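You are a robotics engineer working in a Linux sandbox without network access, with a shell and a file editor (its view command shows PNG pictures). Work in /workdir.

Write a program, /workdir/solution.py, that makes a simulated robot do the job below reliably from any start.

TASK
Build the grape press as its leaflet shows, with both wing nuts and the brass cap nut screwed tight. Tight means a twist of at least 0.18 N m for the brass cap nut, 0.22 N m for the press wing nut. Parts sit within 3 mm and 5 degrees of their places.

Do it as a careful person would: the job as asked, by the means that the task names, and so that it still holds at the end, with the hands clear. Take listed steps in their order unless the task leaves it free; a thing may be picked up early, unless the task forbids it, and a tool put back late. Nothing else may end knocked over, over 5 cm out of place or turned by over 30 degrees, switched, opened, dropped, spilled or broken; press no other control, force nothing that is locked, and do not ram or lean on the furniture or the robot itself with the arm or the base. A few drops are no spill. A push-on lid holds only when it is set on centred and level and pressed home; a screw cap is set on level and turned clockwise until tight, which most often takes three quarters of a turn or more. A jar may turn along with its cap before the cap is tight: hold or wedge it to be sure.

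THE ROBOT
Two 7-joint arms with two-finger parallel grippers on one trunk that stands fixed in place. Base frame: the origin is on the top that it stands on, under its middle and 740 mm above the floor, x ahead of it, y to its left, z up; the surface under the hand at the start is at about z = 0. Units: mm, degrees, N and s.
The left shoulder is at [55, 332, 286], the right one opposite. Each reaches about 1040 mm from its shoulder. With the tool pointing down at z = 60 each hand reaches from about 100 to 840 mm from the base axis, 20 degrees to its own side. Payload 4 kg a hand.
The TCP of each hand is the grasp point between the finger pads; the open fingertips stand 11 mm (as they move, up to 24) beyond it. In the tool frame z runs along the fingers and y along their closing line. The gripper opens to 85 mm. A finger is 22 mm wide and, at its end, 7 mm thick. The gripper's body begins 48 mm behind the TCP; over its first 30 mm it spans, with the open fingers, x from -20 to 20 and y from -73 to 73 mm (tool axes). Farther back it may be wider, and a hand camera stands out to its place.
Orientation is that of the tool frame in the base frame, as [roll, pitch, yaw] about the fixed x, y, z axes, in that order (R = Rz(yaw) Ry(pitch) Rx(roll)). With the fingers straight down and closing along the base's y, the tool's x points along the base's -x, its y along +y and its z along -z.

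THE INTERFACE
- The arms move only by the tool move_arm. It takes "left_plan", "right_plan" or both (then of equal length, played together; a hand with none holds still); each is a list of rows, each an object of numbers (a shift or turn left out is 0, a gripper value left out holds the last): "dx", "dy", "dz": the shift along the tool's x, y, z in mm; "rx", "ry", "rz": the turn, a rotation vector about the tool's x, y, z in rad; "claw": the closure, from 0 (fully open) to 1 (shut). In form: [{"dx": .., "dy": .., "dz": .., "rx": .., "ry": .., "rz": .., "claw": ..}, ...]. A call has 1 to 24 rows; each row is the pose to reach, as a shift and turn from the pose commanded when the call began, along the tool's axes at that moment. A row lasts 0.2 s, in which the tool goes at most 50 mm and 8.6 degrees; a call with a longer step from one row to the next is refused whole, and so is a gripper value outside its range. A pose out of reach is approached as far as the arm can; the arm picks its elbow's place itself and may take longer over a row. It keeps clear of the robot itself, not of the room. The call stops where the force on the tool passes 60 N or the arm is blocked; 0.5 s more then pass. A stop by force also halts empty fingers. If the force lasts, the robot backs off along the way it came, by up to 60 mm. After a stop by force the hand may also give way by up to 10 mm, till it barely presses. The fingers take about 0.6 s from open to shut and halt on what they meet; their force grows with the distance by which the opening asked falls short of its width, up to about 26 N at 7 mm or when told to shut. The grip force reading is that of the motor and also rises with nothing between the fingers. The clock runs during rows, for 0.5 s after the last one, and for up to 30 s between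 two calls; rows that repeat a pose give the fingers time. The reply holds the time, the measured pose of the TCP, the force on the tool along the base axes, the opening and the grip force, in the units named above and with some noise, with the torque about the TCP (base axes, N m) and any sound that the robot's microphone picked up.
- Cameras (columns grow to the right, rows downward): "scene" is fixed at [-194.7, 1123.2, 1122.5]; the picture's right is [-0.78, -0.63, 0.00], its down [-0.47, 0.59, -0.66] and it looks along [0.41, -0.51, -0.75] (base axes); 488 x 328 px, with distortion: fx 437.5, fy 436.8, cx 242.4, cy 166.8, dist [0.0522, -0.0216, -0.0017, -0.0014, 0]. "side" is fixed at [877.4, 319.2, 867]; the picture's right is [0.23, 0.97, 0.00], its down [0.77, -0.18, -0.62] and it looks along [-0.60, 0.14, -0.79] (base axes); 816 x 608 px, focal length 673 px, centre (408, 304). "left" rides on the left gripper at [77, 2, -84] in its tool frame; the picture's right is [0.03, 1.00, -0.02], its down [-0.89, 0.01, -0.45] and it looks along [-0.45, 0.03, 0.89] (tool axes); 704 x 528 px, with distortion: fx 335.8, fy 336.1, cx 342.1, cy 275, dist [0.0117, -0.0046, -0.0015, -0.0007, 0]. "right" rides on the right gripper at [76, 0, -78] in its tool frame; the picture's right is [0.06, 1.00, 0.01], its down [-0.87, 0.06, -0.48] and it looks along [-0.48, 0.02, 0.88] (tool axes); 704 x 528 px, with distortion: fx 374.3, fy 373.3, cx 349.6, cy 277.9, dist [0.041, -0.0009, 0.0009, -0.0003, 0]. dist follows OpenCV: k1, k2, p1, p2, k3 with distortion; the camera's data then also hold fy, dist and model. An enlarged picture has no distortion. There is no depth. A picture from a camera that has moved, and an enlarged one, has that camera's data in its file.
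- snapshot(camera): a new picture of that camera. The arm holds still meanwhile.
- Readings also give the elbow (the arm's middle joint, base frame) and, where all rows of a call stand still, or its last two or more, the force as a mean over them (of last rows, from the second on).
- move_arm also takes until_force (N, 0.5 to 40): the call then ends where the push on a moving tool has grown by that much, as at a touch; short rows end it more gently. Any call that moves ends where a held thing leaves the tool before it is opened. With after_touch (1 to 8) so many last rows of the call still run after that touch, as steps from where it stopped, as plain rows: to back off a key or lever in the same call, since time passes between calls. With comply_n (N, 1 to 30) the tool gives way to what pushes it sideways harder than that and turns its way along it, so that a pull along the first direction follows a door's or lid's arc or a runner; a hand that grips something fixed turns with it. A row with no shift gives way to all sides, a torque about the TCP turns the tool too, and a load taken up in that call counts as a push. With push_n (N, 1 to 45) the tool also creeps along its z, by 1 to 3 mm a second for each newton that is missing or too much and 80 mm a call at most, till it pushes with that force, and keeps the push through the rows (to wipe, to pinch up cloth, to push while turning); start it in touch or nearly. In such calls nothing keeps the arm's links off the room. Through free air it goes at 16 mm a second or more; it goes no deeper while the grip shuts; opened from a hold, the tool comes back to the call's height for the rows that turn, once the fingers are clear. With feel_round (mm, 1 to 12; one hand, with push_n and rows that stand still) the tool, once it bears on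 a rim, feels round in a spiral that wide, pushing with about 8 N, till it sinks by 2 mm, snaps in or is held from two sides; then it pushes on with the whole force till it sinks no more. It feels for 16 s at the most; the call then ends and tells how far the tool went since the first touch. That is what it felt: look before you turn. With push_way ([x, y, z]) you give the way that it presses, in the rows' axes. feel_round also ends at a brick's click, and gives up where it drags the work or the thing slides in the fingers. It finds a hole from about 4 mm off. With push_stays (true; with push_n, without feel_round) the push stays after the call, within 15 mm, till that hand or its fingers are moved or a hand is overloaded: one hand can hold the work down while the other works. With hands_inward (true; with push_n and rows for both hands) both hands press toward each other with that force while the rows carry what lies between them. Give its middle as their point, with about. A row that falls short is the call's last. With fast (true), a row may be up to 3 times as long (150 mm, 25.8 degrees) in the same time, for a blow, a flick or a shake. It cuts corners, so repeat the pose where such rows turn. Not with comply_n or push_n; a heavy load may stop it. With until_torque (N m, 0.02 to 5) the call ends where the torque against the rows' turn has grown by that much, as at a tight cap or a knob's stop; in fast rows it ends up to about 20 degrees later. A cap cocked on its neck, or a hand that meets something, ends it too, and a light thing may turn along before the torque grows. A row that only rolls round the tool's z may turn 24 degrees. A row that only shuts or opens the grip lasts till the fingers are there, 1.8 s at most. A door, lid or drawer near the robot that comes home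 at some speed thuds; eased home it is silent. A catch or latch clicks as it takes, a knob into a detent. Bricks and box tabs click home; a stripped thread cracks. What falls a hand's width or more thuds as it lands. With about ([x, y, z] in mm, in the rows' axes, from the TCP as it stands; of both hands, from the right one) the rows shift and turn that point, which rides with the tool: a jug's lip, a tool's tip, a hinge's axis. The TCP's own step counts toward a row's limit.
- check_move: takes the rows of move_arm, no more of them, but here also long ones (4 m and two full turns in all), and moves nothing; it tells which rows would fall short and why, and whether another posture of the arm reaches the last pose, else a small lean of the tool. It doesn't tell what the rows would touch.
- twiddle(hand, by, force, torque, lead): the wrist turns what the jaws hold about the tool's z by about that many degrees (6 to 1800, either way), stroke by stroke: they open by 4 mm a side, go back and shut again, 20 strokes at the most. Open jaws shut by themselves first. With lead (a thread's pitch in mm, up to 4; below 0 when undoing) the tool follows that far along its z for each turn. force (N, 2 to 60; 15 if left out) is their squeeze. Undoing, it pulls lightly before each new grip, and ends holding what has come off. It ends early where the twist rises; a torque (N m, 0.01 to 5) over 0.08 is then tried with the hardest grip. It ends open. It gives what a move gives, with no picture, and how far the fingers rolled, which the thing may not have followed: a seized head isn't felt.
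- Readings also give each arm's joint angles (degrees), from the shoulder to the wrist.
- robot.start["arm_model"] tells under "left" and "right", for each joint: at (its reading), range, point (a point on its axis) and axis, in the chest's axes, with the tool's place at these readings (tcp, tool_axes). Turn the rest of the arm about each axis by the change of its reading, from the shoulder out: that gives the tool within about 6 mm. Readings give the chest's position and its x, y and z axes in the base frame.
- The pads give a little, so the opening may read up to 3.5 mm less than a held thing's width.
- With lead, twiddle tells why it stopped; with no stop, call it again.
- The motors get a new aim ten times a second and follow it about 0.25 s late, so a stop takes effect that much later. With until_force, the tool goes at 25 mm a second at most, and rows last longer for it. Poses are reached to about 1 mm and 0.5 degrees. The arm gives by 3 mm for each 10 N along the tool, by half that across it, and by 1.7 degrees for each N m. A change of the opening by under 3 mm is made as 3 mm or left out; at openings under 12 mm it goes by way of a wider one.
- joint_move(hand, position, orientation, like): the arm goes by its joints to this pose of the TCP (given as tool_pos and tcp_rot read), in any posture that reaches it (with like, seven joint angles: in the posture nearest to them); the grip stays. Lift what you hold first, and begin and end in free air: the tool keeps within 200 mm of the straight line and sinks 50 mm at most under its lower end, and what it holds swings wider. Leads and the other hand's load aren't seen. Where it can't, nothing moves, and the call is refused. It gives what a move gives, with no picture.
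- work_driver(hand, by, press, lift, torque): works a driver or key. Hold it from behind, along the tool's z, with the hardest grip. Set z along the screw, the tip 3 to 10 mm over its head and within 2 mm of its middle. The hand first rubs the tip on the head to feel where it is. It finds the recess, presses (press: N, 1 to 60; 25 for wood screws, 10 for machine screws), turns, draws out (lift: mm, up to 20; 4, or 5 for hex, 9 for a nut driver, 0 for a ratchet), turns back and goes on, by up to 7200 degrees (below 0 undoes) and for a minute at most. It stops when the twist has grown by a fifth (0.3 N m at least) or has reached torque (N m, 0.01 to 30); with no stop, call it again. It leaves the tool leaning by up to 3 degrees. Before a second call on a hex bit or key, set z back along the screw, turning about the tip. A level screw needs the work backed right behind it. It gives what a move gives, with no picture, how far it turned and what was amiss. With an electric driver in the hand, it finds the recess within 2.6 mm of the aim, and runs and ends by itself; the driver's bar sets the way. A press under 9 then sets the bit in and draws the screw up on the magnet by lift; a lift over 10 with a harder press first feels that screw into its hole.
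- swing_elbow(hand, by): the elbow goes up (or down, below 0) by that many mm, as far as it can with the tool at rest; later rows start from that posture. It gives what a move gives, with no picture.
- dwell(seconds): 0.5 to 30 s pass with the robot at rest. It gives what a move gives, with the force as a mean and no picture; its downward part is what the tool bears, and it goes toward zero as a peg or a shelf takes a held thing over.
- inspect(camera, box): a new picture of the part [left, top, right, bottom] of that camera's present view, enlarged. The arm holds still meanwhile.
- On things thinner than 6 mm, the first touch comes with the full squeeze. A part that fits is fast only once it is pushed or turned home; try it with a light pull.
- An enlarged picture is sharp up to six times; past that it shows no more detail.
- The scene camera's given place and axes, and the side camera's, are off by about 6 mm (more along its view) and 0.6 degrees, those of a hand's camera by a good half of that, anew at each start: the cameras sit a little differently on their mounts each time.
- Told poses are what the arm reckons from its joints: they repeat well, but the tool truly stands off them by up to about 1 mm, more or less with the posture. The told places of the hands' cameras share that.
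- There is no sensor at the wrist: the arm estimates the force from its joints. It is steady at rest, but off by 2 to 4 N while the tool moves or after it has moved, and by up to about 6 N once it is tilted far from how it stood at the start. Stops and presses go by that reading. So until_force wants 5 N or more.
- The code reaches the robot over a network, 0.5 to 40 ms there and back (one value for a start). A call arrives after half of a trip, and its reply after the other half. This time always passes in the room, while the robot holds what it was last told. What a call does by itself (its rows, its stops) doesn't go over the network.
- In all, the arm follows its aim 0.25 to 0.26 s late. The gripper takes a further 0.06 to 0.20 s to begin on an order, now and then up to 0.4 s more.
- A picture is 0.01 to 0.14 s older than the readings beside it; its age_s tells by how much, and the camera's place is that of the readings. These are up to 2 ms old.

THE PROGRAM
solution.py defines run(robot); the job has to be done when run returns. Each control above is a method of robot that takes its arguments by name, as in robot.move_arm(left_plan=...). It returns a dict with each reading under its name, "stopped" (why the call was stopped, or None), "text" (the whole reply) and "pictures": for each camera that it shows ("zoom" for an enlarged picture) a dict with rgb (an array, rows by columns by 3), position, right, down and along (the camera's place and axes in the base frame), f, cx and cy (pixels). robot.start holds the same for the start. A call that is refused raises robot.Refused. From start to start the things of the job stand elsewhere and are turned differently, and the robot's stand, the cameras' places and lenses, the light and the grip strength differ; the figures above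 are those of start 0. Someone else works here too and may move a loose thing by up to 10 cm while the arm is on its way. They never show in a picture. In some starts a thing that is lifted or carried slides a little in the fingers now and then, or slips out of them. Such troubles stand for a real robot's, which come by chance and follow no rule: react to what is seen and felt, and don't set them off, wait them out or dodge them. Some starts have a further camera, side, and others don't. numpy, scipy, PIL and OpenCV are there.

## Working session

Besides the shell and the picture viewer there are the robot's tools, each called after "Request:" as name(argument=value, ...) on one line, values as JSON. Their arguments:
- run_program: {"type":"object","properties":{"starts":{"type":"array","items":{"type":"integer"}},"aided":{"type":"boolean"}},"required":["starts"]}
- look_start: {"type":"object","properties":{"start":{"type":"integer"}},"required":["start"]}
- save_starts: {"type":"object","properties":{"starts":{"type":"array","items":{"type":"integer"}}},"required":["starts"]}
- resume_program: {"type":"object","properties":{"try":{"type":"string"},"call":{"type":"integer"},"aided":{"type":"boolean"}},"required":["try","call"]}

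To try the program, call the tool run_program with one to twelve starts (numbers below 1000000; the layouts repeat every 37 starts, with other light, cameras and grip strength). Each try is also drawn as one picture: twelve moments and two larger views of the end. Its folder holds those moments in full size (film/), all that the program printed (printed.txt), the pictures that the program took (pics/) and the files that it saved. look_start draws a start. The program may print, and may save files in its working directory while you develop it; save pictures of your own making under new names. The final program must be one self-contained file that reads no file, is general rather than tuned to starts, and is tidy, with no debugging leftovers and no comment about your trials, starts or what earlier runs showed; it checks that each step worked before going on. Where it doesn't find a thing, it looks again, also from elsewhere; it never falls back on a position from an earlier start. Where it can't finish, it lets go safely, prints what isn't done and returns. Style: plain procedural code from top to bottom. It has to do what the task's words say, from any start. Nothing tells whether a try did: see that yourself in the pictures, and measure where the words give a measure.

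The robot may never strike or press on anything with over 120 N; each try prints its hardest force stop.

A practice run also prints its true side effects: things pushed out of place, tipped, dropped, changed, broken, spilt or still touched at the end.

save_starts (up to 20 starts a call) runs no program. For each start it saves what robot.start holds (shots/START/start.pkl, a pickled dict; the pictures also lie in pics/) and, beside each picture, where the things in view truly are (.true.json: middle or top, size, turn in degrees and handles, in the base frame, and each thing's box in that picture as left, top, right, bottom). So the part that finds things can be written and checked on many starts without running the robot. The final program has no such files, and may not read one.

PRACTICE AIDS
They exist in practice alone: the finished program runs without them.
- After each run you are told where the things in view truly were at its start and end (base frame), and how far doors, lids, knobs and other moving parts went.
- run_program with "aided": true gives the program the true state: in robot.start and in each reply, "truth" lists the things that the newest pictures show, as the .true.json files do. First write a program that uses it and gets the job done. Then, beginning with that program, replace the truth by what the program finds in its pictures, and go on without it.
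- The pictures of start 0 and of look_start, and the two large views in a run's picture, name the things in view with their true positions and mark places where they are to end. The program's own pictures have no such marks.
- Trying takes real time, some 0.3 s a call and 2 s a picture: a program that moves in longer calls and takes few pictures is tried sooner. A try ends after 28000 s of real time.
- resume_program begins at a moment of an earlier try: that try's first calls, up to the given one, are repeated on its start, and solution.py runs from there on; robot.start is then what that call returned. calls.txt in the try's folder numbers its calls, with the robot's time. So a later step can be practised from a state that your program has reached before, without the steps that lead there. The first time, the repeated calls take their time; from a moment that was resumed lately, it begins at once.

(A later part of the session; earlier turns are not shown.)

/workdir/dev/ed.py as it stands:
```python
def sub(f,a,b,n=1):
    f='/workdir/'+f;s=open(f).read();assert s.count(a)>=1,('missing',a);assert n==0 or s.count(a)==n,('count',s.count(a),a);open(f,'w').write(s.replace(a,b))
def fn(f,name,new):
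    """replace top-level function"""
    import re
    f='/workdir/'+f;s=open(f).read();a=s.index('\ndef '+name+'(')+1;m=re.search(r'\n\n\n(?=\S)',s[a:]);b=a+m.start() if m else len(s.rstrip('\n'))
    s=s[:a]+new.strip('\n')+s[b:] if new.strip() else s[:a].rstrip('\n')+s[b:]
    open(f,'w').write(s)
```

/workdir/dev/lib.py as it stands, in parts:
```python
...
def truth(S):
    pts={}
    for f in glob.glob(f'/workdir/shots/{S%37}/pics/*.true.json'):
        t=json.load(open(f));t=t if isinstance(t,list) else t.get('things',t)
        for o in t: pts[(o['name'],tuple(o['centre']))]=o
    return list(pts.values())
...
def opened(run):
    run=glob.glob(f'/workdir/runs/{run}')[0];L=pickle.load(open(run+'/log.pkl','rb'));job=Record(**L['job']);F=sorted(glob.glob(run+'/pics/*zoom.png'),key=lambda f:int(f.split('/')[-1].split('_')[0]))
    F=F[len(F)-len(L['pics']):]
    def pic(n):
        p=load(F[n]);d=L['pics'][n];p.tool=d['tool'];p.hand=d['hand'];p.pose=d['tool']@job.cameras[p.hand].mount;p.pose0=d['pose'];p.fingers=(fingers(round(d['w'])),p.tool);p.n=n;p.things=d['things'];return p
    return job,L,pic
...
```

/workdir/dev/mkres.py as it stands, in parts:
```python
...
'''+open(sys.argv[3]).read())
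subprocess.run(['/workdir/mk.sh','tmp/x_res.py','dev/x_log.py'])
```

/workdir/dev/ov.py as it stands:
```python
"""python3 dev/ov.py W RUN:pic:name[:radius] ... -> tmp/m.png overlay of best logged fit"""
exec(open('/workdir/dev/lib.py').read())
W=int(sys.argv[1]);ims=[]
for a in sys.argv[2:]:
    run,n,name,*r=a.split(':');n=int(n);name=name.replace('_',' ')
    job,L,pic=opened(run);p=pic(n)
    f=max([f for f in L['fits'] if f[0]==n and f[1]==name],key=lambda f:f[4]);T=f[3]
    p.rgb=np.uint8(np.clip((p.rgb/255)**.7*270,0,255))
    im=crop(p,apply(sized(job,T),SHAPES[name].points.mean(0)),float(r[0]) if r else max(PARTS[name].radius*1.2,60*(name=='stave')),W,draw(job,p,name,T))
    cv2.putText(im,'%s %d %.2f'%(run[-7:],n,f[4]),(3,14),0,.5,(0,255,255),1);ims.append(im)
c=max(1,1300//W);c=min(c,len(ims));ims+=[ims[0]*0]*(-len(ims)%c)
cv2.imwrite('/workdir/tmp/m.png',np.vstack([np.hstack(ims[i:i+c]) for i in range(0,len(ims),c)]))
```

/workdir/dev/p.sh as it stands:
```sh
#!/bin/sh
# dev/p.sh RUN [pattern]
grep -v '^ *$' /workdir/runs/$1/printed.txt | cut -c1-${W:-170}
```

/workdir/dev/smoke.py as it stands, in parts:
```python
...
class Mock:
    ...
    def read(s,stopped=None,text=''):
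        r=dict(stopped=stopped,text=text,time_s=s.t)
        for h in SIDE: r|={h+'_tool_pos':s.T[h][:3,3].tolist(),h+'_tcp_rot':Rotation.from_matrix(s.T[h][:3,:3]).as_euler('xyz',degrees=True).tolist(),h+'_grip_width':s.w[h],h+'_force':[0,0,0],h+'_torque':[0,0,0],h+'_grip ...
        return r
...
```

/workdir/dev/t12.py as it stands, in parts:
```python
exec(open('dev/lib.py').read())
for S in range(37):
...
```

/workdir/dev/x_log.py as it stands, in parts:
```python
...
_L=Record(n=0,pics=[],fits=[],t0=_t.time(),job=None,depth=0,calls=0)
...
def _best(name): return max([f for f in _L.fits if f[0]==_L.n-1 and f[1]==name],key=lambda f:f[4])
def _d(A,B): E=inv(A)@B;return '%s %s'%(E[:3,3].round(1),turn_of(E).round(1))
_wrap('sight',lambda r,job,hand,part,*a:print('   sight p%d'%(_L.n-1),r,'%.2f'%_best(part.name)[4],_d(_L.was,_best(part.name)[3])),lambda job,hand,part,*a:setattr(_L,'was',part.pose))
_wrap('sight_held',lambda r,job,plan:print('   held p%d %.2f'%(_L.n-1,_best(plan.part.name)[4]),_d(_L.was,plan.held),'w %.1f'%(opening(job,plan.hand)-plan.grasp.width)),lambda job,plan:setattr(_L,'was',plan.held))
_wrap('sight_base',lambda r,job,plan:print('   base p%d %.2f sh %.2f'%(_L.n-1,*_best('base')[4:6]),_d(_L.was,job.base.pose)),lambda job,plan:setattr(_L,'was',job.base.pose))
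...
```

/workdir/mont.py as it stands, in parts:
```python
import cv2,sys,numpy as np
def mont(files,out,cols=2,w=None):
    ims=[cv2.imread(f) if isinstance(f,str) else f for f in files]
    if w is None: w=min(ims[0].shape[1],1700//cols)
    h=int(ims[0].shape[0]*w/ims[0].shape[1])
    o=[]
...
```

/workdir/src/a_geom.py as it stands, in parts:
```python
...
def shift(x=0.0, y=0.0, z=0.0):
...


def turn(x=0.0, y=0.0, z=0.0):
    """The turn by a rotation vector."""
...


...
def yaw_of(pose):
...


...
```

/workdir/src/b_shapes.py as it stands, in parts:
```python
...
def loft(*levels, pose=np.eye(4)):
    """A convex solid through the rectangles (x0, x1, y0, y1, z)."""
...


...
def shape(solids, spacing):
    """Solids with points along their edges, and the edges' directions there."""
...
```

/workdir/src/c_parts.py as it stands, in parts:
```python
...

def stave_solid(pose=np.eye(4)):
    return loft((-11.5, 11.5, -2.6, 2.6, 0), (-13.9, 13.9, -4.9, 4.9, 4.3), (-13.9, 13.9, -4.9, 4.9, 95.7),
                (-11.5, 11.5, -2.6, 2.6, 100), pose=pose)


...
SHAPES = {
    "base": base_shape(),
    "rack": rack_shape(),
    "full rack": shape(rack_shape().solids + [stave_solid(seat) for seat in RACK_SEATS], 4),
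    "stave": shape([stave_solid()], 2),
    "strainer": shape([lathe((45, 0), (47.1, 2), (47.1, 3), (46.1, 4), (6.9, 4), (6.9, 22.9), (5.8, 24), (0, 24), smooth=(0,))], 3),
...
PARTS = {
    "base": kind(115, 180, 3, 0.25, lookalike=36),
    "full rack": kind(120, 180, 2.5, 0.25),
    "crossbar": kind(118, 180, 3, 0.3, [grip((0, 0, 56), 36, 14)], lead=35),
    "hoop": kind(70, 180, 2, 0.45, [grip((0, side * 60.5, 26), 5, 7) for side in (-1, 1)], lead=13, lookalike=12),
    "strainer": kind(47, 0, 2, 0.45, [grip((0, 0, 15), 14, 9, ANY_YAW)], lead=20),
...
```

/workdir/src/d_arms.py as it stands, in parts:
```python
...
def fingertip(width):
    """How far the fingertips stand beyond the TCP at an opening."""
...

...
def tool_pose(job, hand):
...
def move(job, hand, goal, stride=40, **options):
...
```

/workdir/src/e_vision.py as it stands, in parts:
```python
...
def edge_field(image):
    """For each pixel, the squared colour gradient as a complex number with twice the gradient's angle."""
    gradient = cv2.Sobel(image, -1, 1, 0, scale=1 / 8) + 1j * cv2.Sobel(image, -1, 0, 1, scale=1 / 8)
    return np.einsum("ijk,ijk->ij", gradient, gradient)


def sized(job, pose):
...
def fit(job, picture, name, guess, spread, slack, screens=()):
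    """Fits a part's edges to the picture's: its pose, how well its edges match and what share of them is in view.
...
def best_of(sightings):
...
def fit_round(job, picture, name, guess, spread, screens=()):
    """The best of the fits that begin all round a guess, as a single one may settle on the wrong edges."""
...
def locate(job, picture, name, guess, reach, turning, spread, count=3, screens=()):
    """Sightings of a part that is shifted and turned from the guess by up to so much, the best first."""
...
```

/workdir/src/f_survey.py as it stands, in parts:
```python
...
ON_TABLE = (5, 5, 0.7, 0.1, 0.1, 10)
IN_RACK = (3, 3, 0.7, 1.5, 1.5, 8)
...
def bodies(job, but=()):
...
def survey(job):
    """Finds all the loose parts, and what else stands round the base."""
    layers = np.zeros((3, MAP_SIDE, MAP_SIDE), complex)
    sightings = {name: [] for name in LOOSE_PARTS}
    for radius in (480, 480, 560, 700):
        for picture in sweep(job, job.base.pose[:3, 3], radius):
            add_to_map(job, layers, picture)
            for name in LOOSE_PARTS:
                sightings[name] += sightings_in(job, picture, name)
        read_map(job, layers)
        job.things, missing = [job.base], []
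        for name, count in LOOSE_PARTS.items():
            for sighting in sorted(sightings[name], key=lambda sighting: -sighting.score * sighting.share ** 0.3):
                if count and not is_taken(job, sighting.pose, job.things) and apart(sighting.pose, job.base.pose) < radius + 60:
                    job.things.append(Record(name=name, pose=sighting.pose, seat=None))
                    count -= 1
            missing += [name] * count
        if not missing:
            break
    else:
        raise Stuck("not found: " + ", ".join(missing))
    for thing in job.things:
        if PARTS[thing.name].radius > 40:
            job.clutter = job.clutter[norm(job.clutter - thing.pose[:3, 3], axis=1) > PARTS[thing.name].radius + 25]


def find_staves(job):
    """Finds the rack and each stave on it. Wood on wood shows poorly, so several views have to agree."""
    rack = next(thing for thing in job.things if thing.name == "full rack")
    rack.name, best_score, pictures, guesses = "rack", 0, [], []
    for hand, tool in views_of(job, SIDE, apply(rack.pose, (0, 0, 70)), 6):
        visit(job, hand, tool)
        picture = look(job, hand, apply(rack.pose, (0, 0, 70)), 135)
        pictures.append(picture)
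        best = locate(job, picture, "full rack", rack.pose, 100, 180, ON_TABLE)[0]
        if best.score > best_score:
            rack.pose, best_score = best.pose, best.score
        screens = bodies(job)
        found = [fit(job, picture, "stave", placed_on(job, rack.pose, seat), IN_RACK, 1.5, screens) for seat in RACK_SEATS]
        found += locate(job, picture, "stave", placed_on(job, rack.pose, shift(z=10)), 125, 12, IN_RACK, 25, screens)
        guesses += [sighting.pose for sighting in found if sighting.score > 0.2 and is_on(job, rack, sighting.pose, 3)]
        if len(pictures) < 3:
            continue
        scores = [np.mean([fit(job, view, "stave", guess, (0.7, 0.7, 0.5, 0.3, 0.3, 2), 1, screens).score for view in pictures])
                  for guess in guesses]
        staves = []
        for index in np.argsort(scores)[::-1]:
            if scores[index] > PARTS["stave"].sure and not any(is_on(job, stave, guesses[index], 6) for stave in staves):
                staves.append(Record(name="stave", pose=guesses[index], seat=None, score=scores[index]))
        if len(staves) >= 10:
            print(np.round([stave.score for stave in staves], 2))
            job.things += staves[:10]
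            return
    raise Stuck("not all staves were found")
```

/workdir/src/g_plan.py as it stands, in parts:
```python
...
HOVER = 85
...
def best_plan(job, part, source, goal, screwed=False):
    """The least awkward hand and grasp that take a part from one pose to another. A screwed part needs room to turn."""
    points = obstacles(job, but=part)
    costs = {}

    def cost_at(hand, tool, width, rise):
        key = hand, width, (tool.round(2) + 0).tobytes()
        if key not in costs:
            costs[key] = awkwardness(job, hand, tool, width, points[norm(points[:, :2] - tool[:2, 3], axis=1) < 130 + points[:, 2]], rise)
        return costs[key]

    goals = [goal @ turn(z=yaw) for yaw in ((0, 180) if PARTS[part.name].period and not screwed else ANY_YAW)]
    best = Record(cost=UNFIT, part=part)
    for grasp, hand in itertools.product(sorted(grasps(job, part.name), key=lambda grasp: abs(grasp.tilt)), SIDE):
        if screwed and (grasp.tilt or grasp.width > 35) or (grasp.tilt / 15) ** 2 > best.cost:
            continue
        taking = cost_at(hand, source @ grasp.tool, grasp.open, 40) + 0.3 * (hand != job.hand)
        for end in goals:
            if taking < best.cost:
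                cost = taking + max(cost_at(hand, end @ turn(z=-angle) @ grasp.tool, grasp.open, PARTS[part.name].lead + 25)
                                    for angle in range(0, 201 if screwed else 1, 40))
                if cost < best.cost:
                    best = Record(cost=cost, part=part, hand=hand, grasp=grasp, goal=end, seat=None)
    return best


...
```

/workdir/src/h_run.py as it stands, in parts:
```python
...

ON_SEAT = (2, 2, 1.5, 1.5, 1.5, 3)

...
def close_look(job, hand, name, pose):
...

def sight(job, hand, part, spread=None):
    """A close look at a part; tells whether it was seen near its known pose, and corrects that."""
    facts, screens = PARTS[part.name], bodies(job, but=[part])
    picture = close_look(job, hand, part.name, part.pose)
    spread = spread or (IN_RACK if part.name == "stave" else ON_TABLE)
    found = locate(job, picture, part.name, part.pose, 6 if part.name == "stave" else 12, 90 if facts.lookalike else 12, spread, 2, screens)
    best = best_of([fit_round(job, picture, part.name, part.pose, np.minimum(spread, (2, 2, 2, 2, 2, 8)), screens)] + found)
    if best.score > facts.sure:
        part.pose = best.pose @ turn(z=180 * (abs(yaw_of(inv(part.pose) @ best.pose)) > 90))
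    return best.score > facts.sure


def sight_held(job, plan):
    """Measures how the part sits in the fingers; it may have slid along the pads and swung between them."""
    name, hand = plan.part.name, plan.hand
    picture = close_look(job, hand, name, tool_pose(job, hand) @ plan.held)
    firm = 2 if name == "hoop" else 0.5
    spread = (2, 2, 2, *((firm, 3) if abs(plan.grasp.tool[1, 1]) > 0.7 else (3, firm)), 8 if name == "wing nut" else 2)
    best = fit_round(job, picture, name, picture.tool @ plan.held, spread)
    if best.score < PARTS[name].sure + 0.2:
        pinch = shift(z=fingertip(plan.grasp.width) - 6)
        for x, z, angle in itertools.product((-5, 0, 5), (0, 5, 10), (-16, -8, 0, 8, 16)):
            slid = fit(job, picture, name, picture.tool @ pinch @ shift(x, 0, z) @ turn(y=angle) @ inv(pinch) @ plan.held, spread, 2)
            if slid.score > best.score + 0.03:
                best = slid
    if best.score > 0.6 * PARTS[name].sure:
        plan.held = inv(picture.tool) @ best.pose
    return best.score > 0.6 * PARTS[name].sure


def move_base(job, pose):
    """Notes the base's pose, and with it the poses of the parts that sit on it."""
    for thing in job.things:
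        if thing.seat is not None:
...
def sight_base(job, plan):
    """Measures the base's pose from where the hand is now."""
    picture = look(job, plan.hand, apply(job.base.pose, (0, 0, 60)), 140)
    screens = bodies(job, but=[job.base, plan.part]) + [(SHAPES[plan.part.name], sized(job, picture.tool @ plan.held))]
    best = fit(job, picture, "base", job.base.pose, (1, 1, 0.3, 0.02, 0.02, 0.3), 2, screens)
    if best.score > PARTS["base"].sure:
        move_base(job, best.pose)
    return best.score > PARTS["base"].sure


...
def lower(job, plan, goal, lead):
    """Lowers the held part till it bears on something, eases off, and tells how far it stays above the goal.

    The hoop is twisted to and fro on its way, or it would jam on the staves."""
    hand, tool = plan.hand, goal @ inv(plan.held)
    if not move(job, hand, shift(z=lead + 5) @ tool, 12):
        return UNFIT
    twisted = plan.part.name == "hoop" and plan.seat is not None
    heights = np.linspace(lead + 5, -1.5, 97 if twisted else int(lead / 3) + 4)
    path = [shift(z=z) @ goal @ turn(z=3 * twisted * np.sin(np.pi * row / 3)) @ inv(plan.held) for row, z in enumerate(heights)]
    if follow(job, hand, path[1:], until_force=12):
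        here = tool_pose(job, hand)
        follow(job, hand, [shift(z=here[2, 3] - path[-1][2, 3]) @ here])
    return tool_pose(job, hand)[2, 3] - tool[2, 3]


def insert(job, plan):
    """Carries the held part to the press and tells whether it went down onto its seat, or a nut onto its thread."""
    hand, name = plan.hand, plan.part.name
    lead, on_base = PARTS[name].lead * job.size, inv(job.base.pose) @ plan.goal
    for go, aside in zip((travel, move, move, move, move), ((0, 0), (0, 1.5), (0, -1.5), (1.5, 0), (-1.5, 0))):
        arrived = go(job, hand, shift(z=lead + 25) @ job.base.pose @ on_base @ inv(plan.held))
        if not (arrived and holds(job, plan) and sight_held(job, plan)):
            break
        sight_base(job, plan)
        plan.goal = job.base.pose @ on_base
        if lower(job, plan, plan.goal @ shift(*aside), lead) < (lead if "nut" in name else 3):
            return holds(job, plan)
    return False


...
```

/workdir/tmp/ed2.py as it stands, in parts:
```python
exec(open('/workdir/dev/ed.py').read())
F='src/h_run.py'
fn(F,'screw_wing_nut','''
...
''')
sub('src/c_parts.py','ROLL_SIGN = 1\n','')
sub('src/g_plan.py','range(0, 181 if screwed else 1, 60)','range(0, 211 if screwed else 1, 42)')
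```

View /workdir/tmp/m.png

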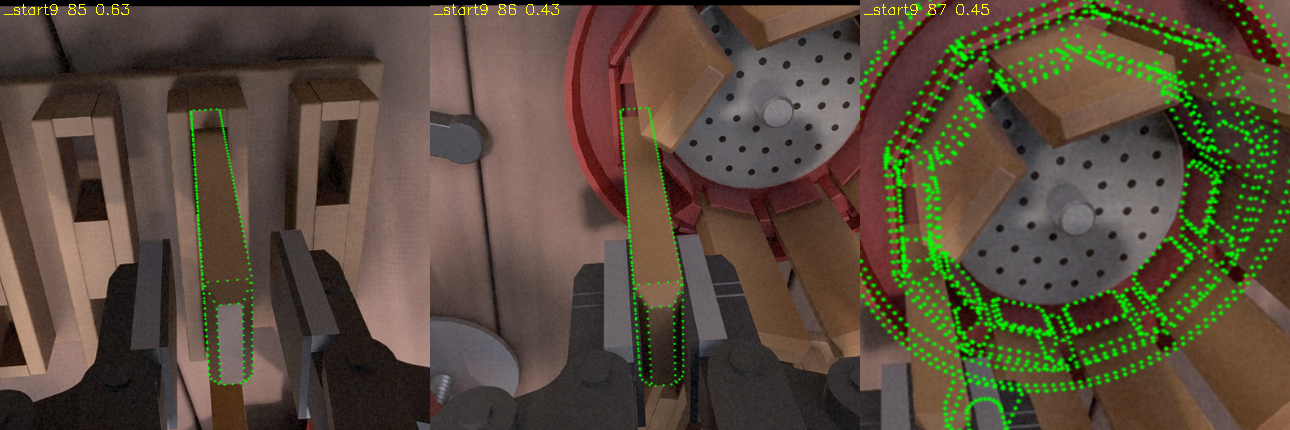

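```bash
cd /workdir && cat > dev/t14.py <<'E'
exec(open('dev/lib.py').read())
def variant(p,mode):
    q=Record(**vars(p));I=np.float32(p.rgb)
    if mode=='log': return q
    if mode=='raw': im=cv2.GaussianBlur(I,(0,0),.8)/120;F=edge_field(im)
    if mode=='norm':
        im=cv2.GaussianBlur(I,(0,0),.8);g=(cv2.Sobel(im,-1,1,0,scale=1/8)+1j*cv2.Sobel(im,-1,0,1,scale=1/8))/(cv2.GaussianBlur(I,(0,0),10)+20);F=np.einsum('ijk,ijk->ij',g,g)
    q.edges=np.dstack([F.real,F.imag,abs(F)]);q.grain=4*np.median(abs(F))+2e-5
    return q
import re
for run in sys.argv[1:]:
    job,L,pic=opened(run);txt=open(glob.glob(f'runs/{run}')[0]+'/printed.txt').read()
    res={}
    for m in re.finditer(r'   sight p(\d+) True',txt):
        n=int(m[1]);F=[f for f in L['fits'] if f[0]==n];b=max(F,key=lambda f:f[4]);name=b[1];p=pic(n)
        seat=b[3][2,3]-job.base.pose[2,3]
        zs=np.array([0,10,30,117 if name=='hoop' else 116,176,184,194,208])*job.size;z=zs[np.argmin(abs(zs-seat))]+job.base.pose[2,3]
        k=np.argmin([norm(T[:3,3]-b[3][:3,3])+1000*(nm!=name) for nm,T in p.things])
        screens=[(SHAPES[nm],sized(job,T)) for i,(nm,T) in enumerate(p.things) if i!=k]
        for mode in ('log','raw','norm'):
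            r=fit(job,variant(p,mode),name,b[3],(3,3,5,.3,.3,3),1,screens)
            res.setdefault((name,seat>20),{}).setdefault(mode,[]).append((r.pose[2,3]-z,r.score))
    print(run)
    for k,v in res.items(): print('  %-22s n%2d'%(k,len(v['log'])),*['%s %5.1f±%.1f s%.2f |'%(m,np.mean(x,0)[0],np.std(x,0)[0],np.mean(x,0)[1]) for m,x in v.items()])
E
python3 dev/t14.py 025_start1 025_start3 025_start9 025_start18
```

```text
025_start1
  ('strainer', np.False_) n 3 log   0.4±0.2 s0.75 | raw   0.2±0.2 s0.78 | norm   0.3±0.2 s0.77 |
  ('strainer', np.True_) n 1 log   0.1±0.0 s0.69 | raw  -0.1±0.0 s0.75 | norm  -0.0±0.0 s0.72 |
  ('stave', np.False_)   n 3 log   2.6±0.3 s0.55 | raw   2.3±0.3 s0.57 | norm   2.1±0.0 s0.59 |
  ('stave', np.True_)    n21 log   4.6±1.5 s0.66 | raw   3.9±1.3 s0.68 | norm   4.1±1.3 s0.68 |
025_start3
  ('strainer', np.False_) n 1 log   0.1±0.0 s0.63 | raw  -0.1±0.0 s0.65 | norm  -0.0±0.0 s0.64 |
  ('strainer', np.True_) n 1 log   0.4±0.0 s0.67 | raw   0.2±0.0 s0.70 | norm   0.3±0.0 s0.68 |
  ('stave', np.False_)   n13 log   2.5±0.6 s0.64 | raw   2.3±0.6 s0.65 | norm   2.4±0.6 s0.65 |
  ('stave', np.True_)    n12 log   2.4±0.9 s0.65 | raw   2.2±0.8 s0.64 | norm   2.2±0.8 s0.66 |
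  ('hoop', np.False_)    n 1 log  -0.5±0.0 s0.72 | raw  -0.4±0.0 s0.68 | norm  -0.4±0.0 s0.73 |
  ('hoop', np.True_)     n 1 log   0.3±0.0 s0.68 | raw   0.4±0.0 s0.63 | norm   0.4±0.0 s0.68 |
  ('crossbar', np.False_) n 2 log   1.0±0.0 s0.58 | raw   0.8±0.0 s0.58 | norm   0.9±0.0 s0.58 |
  ('crossbar', np.True_) n 1 log   0.1±0.0 s0.46 | raw  -0.2±0.0 s0.47 | norm  -0.2±0.0 s0.46 |
  ('washer', np.False_)  n 2 log   0.7±0.2 s0.84 | raw   0.7±0.1 s0.81 | norm   0.7±0.2 s0.83 |
  ('washer', np.True_)   n 2 log   0.7±0.3 s0.79 | raw   0.6±0.3 s0.76 | norm   0.6±0.3 s0.77 |
  ('wing nut', np.False_) n 7 log  -0.4±0.4 s0.70 | raw  -0.5±0.4 s0.69 | norm  -0.5±0.4 s0.69 |
  ('wing nut', np.True_) n 1 log  -0.9±0.0 s0.76 | raw  -0.9±0.0 s0.75 | norm  -0.9±0.0 s0.75 |
025_start9
  ('strainer', np.False_) n 2 log   0.9±0.1 s0.52 | raw   0.8±0.1 s0.50 | norm   0.8±0.1 s0.51 |
  ('strainer', np.True_) n 1 log   0.0±0.0 s0.59 | raw  -0.2±0.0 s0.61 | norm  -0.1±0.0 s0.58 |
  ('stave', np.False_)   n15 log   1.3±0.9 s0.58 | raw   1.1±0.8 s0.56 | norm   1.1±0.8 s0.57 |
  ('stave', np.True_)    n14 log   2.2±1.1 s0.58 | raw   2.0±1.0 s0.56 | norm   2.0±1.0 s0.58 |
  ('hoop', np.False_)    n 1 log  -0.4±0.0 s0.70 | raw  -0.3±0.0 s0.61 | norm  -0.3±0.0 s0.68 |
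  ('hoop', np.True_)     n 3 log   0.8±0.1 s0.61 | raw   0.9±0.1 s0.58 | norm   0.9±0.1 s0.61 |
  ('crossbar', np.False_) n 1 log   0.4±0.0 s0.52 | raw   0.2±0.0 s0.51 | norm   0.3±0.0 s0.52 |
  ('crossbar', np.True_) n 1 log  -0.2±0.0 s0.49 | raw  -0.6±0.0 s0.52 | norm  -0.5±0.0 s0.50 |
  ('washer', np.False_)  n 4 log  -0.2±0.6 s0.77 | raw  -0.2±0.8 s0.72 | norm  -0.2±0.7 s0.76 |
  ('washer', np.True_)   n 2 log  -0.4±0.2 s0.75 | raw  -0.5±0.3 s0.76 | norm  -0.5±0.3 s0.74 |
  ('wing nut', np.False_) n 6 log  -0.9±0.5 s0.65 | raw  -0.9±0.5 s0.63 | norm  -0.9±0.5 s0.64 |
  ('wing nut', np.True_) n 2 log  -0.8±0.0 s0.74 | raw  -0.9±0.0 s0.73 | norm  -0.8±0.0 s0.70 |
  ('handle', np.False_)  n 1 log  -0.8±0.0 s0.54 | raw  -0.8±0.0 s0.51 | norm  -0.9±0.0 s0.53 |
  ('handle', np.True_)   n 1 log  -1.3±0.0 s0.49 | raw  -1.3±0.0 s0.45 | norm  -1.4±0.0 s0.46 |
  ('cap nut', np.False_) n 4 log  -0.9±0.4 s0.82 | raw  -0.6±0.4 s0.71 | norm  -0.7±0.4 s0.81 |
  ('cap nut', np.True_)  n 1 log  -0.1±0.0 s0.69 | raw   0.1±0.0 s0.59 | norm   0.1±0.0 s0.66 |
025_start18
  ('strainer', np.False_) n 1 log  -0.7±0.0 s0.74 | raw  -0.7±0.0 s0.77 | norm  -0.7±0.0 s0.76 |
  ('strainer', np.True_) n 1 log  -0.6±0.0 s0.62 | raw  -0.8±0.0 s0.65 | norm  -0.7±0.0 s0.63 |
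  ('stave', np.False_)   n10 log   1.3±0.6 s0.63 | raw   1.4±0.6 s0.62 | norm   1.4±0.6 s0.63 |
  ('stave', np.True_)    n10 log   1.7±0.9 s0.65 | raw   1.5±0.8 s0.63 | norm   1.6±0.8 s0.65 |
  ('hoop', np.False_)    n 1 log  -0.6±0.0 s0.71 | raw  -0.5±0.0 s0.66 | norm  -0.5±0.0 s0.69 |
  ('hoop', np.True_)     n 1 log   0.9±0.0 s0.66 | raw   0.8±0.0 s0.64 | norm   0.8±0.0 s0.64 |
  ('crossbar', np.False_) n 1 log   0.6±0.0 s0.62 | raw   0.5±0.0 s0.62 | norm   0.6±0.0 s0.62 |
  ('crossbar', np.True_) n 1 log  -0.4±0.0 s0.58 | raw  -0.6±0.0 s0.56 | norm  -0.6±0.0 s0.57 |
  ('washer', np.False_)  n 3 log   0.1±0.0 s0.85 | raw   0.0±0.0 s0.84 | norm   0.1±0.0 s0.86 |
  ('washer', np.True_)   n 2 log   0.1±0.1 s0.84 | raw   0.1±0.0 s0.83 | norm   0.2±0.0 s0.83 |
  ('wing nut', np.False_) n 6 log  -0.9±0.5 s0.72 | raw  -0.9±0.5 s0.70 | norm  -0.9±0.5 s0.71 |
  ('wing nut', np.True_) n 2 log  -0.8±0.4 s0.78 | raw  -0.9±0.4 s0.77 | norm  -0.9±0.4 s0.76 |
  ('handle', np.False_)  n 1 log  -1.4±0.0 s0.54 | raw  -1.7±0.0 s0.47 | norm  -1.7±0.0 s0.48 |
  ('handle', np.True_)   n 1 log  -0.8±0.0 s0.57 | raw  -0.9±0.0 s0.54 | norm  -0.9±0.0 s0.54 |
  ('cap nut', np.False_) n 8 log  -0.5±0.1 s0.86 | raw  -0.4±0.1 s0.83 | norm  -0.5±0.1 s0.86 |
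  ('cap nut', np.True_)  n 1 log   0.2±0.0 s0.82 | raw   0.2±0.0 s0.78 | norm   0.2±0.0 s0.82 |
```

```bash
cd /workdir && cat > dev/t14.py <<'E'
exec(open('dev/lib.py').read())
import re
def st(a,b,c,d,h): return shape([loft((-c,c,-d,d,0),(-a,a,-b,b,h),(-a,a,-b,b,100-h),(-c,c,-d,d,100))],2)
V={'old':st(13.9,4.9,11.5,2.6,4.3),'14/5':st(14,5,11.5,2.6,4.3),'14/5/2.5':st(14,5,11.5,2.5,4.3),'h5':st(14,5,11.5,2.5,5),'h4':st(14,5,11.6,2.6,4)}
for run in sys.argv[1:]:
    job,L,pic=opened(run);txt=open(glob.glob(f'runs/{run}')[0]+'/printed.txt').read()
    res={}
    for m in re.finditer(r'   sight p(\d+) True',txt):
        n=int(m[1]);F=[f for f in L['fits'] if f[0]==n];b=max(F,key=lambda f:f[4]);name=b[1]
        if name!='stave': continue
        p=pic(n)
        seat=b[3][2,3]-job.base.pose[2,3]
        zs=np.array([0,10,30])*job.size;z=zs[np.argmin(abs(zs-seat))]+job.base.pose[2,3]
        k=np.argmin([norm(T[:3,3]-b[3][:3,3])+1000*(nm!=name) for nm,T in p.things])
        screens=[(SHAPES[nm],sized(job,T)) for i,(nm,T) in enumerate(p.things) if i!=k]
        for mode in V:
            SHAPES['stave']=V[mode]
            r=fit(job,p,name,b[3],(3,3,5,1,1,3),1,screens)
            res.setdefault((name,seat>20),{}).setdefault(mode,[]).append((r.pose[2,3]-z,r.score))
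    S=int(run.split('start')[1]);T=truth(S)
    print(run,'%.4f'%job.size,[(o['name'][:9],o['size']) for o in T if 'base' in o['name']][:1],[(o['size']) for o in T if 'stave' in o['name']][:2])
    for k,v in res.items(): print('  %-5s n%2d'%(k[1],len(v['old'])),*['%s %4.1f±%.1f s%.3f |'%(m,np.mean(x,0)[0],np.std(x,0)[0],np.mean(x,0)[1]) for m,x in v.items()])
E
python3 dev/t14.py 025_start1 025_start3 025_start9 025_start18
```

```text
025_start1 0.9388 [('grape pre', [217.0, 184.0, 184.0])] [[26.0, 9.0, 94.0], [26.0, 9.0, 94.0]]
  False n 3 old  2.6±0.2 s0.565 | 14/5  1.3±0.2 s0.567 | 14/5/2.5  1.1±0.1 s0.579 | h5  1.8±0.2 s0.558 | h4  0.7±0.2 s0.554 |
  True  n21 old  4.6±1.5 s0.660 | 14/5  3.1±1.2 s0.651 | 14/5/2.5  3.3±1.1 s0.656 | h5  3.0±1.1 s0.643 | h4  2.9±1.1 s0.678 |
025_start3 0.9370 [('grape pre', [216.0, 183.0, 183.0])] [[26.0, 9.0, 94.0], [26.0, 9.0, 94.0]]
  False n13 old  2.5±0.6 s0.649 | 14/5  1.0±0.7 s0.647 | 14/5/2.5  1.2±0.7 s0.651 | h5  1.1±0.6 s0.661 | h4  0.8±0.8 s0.655 |
  True  n12 old  2.5±0.9 s0.653 | 14/5  1.2±0.8 s0.655 | 14/5/2.5  1.4±0.8 s0.668 | h5  1.3±0.9 s0.610 | h4  0.9±0.8 s0.664 |
025_start9 0.9781 [('grape pre', [226.0, 192.0, 192.0])] [[28.0, 10.0, 98.0], [28.0, 10.0, 98.0]]
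  False n15 old  1.3±1.0 s0.578 | 14/5 -0.1±1.0 s0.587 | 14/5/2.5  0.4±1.0 s0.596 | h5  0.7±1.3 s0.540 | h4 -0.4±0.9 s0.584 |
  True  n14 old  2.3±1.2 s0.587 | 14/5  0.9±1.1 s0.596 | 14/5/2.5  1.2±1.2 s0.611 | h5  1.4±1.1 s0.550 | h4  0.5±1.1 s0.591 |
025_start18 0.9803 [('grape pre', [226.0, 191.0, 191.0])] [[27.0, 10.0, 98.0], [27.0, 10.0, 98.0]]
  False n10 old  1.5±0.5 s0.629 | 14/5 -0.3±0.7 s0.627 | 14/5/2.5  0.1±0.6 s0.638 | h5  0.4±0.3 s0.603 | h4 -0.6±0.5 s0.621 |
  True  n10 old  1.7±0.9 s0.650 | 14/5  0.4±0.9 s0.654 | 14/5/2.5  0.6±1.0 s0.664 | h5  0.6±0.9 s0.606 | h4  0.1±0.8 s0.659 |
```

```bash
cd /workdir && python3 dev/ov.py 430 025_start3:172:wing_nut:45 025_start3:166:wing_nut:45 025_start9:117:hoop; for s in 1 3 9 18; do W=200 dev/p.sh 025_start$s | grep -A8 'TAKE hoop' | grep 'short\|sight\|held' | cut -c1-90; echo; done; grep -A3 '^ *71[67] ' runs/025_start3/calls.txt | cut -c1-250 | head
```

```text
   sight p115 True 0.72 [ 0.8  0.4 -0.2] [-0.   0.   0.2]
   held p116 0.72 [ 0.  -0.2 -0.2] [-0.  -0.1 -0. ] w 14.7
   held p117 0.65 [ 0.   0.3 -0.9] [ 0.8  0.4 -1. ] w 0.2
   short 2.5 [0.6 0.4]
   sight p119 True 0.68 [-1.8  1.7  0.7] [-0.6  0.3  0. ]

   sight p113 True 0.68 [-0.1 -0.5  0.1] [-0.1  0.  -0.1]
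   held p114 0.66 [ 0.3  0.3 -1. ] [-0.2 -0.2 -0. ] w 14.0
   held p115 0.56 [ 0.2 -0.6 -1.4] [ 1.2 -0.2  0.2] w -0.1
   short 2.0 [-1.   0.9]
   sight p117 True 0.56 [ 0.2 -4.6  1.5] [0.9 0.  0.4]
   sight p118 True 0.64 [-0.2  0.8 -0.2] [ 0.1 -0.1 -0.3]
   held p119 0.54 [ 0.5  0.5 -0.4] [ 0.5  0.2 -0. ] w 14.7
   held p120 0.53 [-0.   0.6 -0.8] [0.8 0.4 0. ] w -0.1
   short 1.5 [-0.2 -1.4]
   sight p122 True 0.63 [ 0.7 -2.1  1.4] [0.7 0.6 0.4]

   sight p95 True 0.71 [0.3 0.9 0.1] [-0.   0.  -0.3]
   held p96 0.72 [ 0.3 -0.2  0. ] [-0.3  0.  -0. ] w 13.8
   held p97 0.66 [ 0.4 -0.5 -0.7] [0.9 0.2 0.4] w -0.2
   short 1.1 [-0.4 -0. ]
   sight p99 True 0.66 [ 0.3 -0.2  1.1] [-1.1  0.6  0.2]

716 1139.1 s move_arm
717 1140.0 s move_arm
718 1141.1 s move_arm
719 1142.4 s move_arm
720 1142.4 s inspect
```

View /workdir/tmp/m.png

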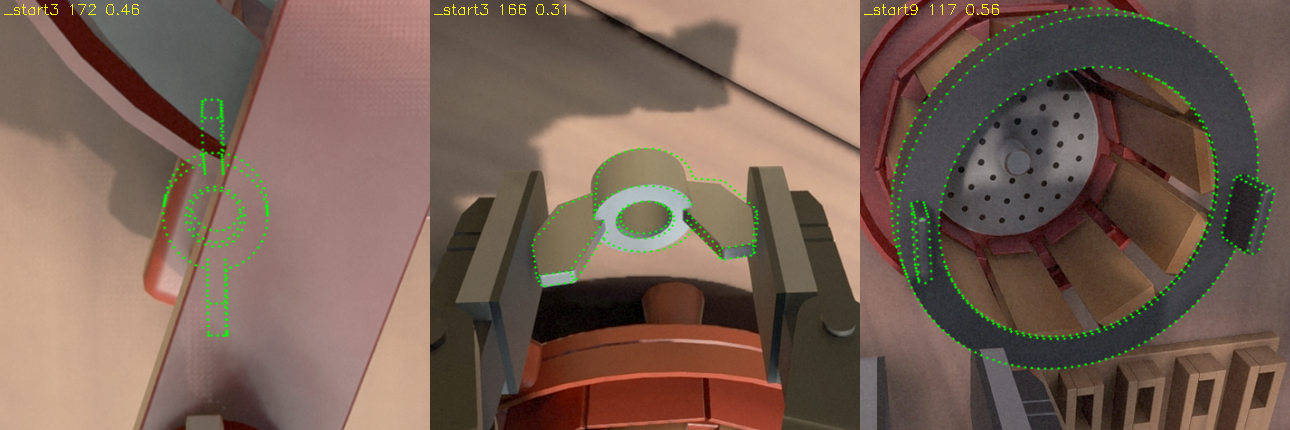

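```bash
cd /workdir && cat > tmp/ed1.py <<'E'
exec(open('dev/ed.py').read())
fn('src/c_parts.py','stave_solid','''
def stave_solid(pose=np.eye(4)):
    return loft((-11.5, 11.5, -2.5, 2.5, 0), (-14, 14, -5, 5, 4.2), (-14, 14, -5, 5, 95.8), (-11.5, 11.5, -2.5, 2.5, 100), pose=pose)
''')
H='src/h_run.py'
sub(H,'ON_SEAT = (2, 2, 1.5, 1.5, 1.5, 3)','ON_SEAT = (2, 2, 0.7, 1.5, 1.5, 3)')
fn(H,'sight','''
def sight(job, hand, part, spread=None):
    """A close look at a part; tells whether it was seen near its known pose, and corrects that."""
    facts, screens = PARTS[part.name], bodies(job, but=[part])
    picture = close_look(job, hand, part.name, part.pose)
    spread = np.array(spread or (IN_RACK if part.name == "stave" else ON_TABLE)) * (1, 1, 1, 1, 1, facts.period > 0)
    found = locate(job, picture, part.name, part.pose, 6 if part.name == "stave" else 12, 90 if facts.lookalike else 12, spread, 2, screens)
    best = best_of([fit_round(job, picture, part.name, part.pose, np.minimum(spread, (2, 2, 2, 2, 2, 8)), screens)] + found)
    if best.score < facts.sure or best.share < 0.4:
        return False
    part.pose = best.pose @ turn(z=180 * (abs(yaw_of(inv(part.pose) @ best.pose)) > 90))
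    return True
''')
fn(H,'sight_held','''
def sight_held(job, plan):
    """Measures how the part sits in the fingers; it may have slid along the pads and swung between them."""
    name, hand, screens = plan.part.name, plan.hand, bodies(job, but=[plan.part])
    picture = close_look(job, hand, name, tool_pose(job, hand) @ plan.held)
    firm = 2 if name == "hoop" else 0.5
    twist = 8 if name == "wing nut" else 2 * (PARTS[name].period > 0)
    spread = (2, 2, 1, *((firm, 3) if abs(plan.grasp.tool[1, 1]) > 0.7 else (3, firm)), twist)
    best = fit_round(job, picture, name, picture.tool @ plan.held, spread, screens)
    if best.score < PARTS[name].sure + 0.2:
        pinch = shift(z=fingertip(plan.grasp.width) - 6)
        slides = [pinch @ shift(x, 0, z) @ turn(y=angle) @ inv(pinch) @ plan.held
                  for x, z, angle in itertools.product((-5, 0, 5), (0, 5, 10), range(-16, 17, 8))]
        for held in slides + [plan.held @ turn(z=twist * steps) for steps in (-3, -2, 2, 3)]:
            slid = fit(job, picture, name, picture.tool @ held, spread, 2, screens)
            if slid.score > best.score + 0.03:
                best = slid
    if best.score > 0.6 * PARTS[name].sure:
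        plan.held = inv(picture.tool) @ best.pose
    return best.score > 0.6 * PARTS[name].sure
''')
sub(H,'''    if best.score > PARTS["base"].sure:
        move_base(job, best.pose)
    return best.score > PARTS["base"].sure''','''    if best.score > PARTS["base"].sure and best.share > 0.15:
        move_base(job, best.pose)
    return best.score > PARTS["base"].sure''')
sub(H,"shift(z=lead + 25) @ job.base.pose","shift(z=HOVER) @ job.base.pose")
sub(H,'''< (lead if "nut" in name else 3)''','''< 3 + lead * ("nut" in name)''')
sub(H,"if not move(job, hand, shift(z=lead + 5) @ tool, 12):","if not move(job, hand, shift(z=lead + 5) @ tool, 15):")
sub('src/g_plan.py',"PARTS[part.name].lead + 25)","HOVER)")
sub('src/f_survey.py',"            print(np.round([stave.score for stave in staves], 2))\n","")
sub('src/f_survey.py',"seat=None, score=scores[index]))","seat=None))")
X='dev/x_log.py'
sub(X,"r,'%.2f'%_best(part.name)[4],","r,'%.2f sh %.2f'%_best(part.name)[4:6],")
sub(X,"held p%d %.2f'%(_L.n-1,_best(plan.part.name)[4])","held p%d %.2f sh %.2f'%(_L.n-1,*_best(plan.part.name)[4:6])")
E
python3 tmp/ed1.py
cat > dev/x_hoop.py <<'E'

_lg=let_go;_so=set_opening;_steps=steps
def _hp(job,plan,tag):
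    p=close_look(job,plan.hand,'hoop',plan.goal);b=fit_round(job,p,'hoop',plan.goal,(2,2,1,1.5,1.5,3))
    print('   HOOP',tag,'p%d %.2f'%(p.n,b.score),_d(plan.goal,b.pose),'tool',_d(plan.goal@plan.grasp.tool,tool_pose(job,plan.hand)),'side %d'%plan.grasp.tool[1,3],np.array(job.reading[plan.hand+'_force'])@plan.goal[:3,:3],np.array(job.reading[plan.hand+'_torque'])@plan.goal[:3,:3])
def let_go(job,plan):
    global set_opening
    if plan.part.name=='hoop' and plan.seat is not None:
        _hp(job,plan,'held')
        def set_opening(job,hand,w): _so(job,hand,w);_hp(job,plan,'open')
    _lg(job,plan);set_opening=_so
def steps(job): return _steps(job)[:15]
E
./mk.sh dev/x_log.py dev/x_hoop.py; cat dev/smoke.sh; (time dev/smoke.sh 025_start9 1) 2>&1 | tail -12
```

```text
1391 solution.py
#!/bin/sh
cd /workdir; python3 dev/smoke.py "$@" 2>&1 | grep -v -e '^   sight' -e '^   held' -e '^   base' -e '^   took.*True' -e '^   short' -e '^#' -e 'cost [0-4]\.' -e torque -e 'tight True' | cut -c1-200
== 025_start9
[t33 w1 p10] TAKE stave (-7.7 734.4 9.3 y-84.8 l0.2) left cost 6.3 w 10 tool (-7.5 736.5 105.4 y95.3 l10.0) -> (136.4 515.2 124.0 y144.0 l10.0)
   HOOP held p54 0.60 [ 0.  0. -0.] [0. 0. 0.] tool [ 0.  -0.   1.5] [-0. -0. -0.] side 59 [0. 0. 0.] [0. 0. 0.]
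   HOOP open p55 0.60 [ 0.  0. -0.] [0. 0. 0.] tool [ 0.  -0.   1.5] [-0. -0. -0.] side 59 [0. 0. 0.] [0. 0. 0.]
[t201 w5 p62] TAKE washer (95.1 213.2 -1.3 y0.0 l0.0) right cost 10.1 w 24 tool (99.0 211.8 26.4 y160.0 l32.0) -> (172.9 456.2 198.4 y109.9 l32.0)
[t223 w5 p67] TAKE washer (157.6 340.0 -1.2 y0.0 l0.0) left cost 12.5 w 24 tool (161.5 338.6 26.4 y-20.0 l32.0) -> (169.0 662.9 198.4 y130.0 l32.0)

real	0m6.198s
user	0m6.186s
sys	0m0.063s
```

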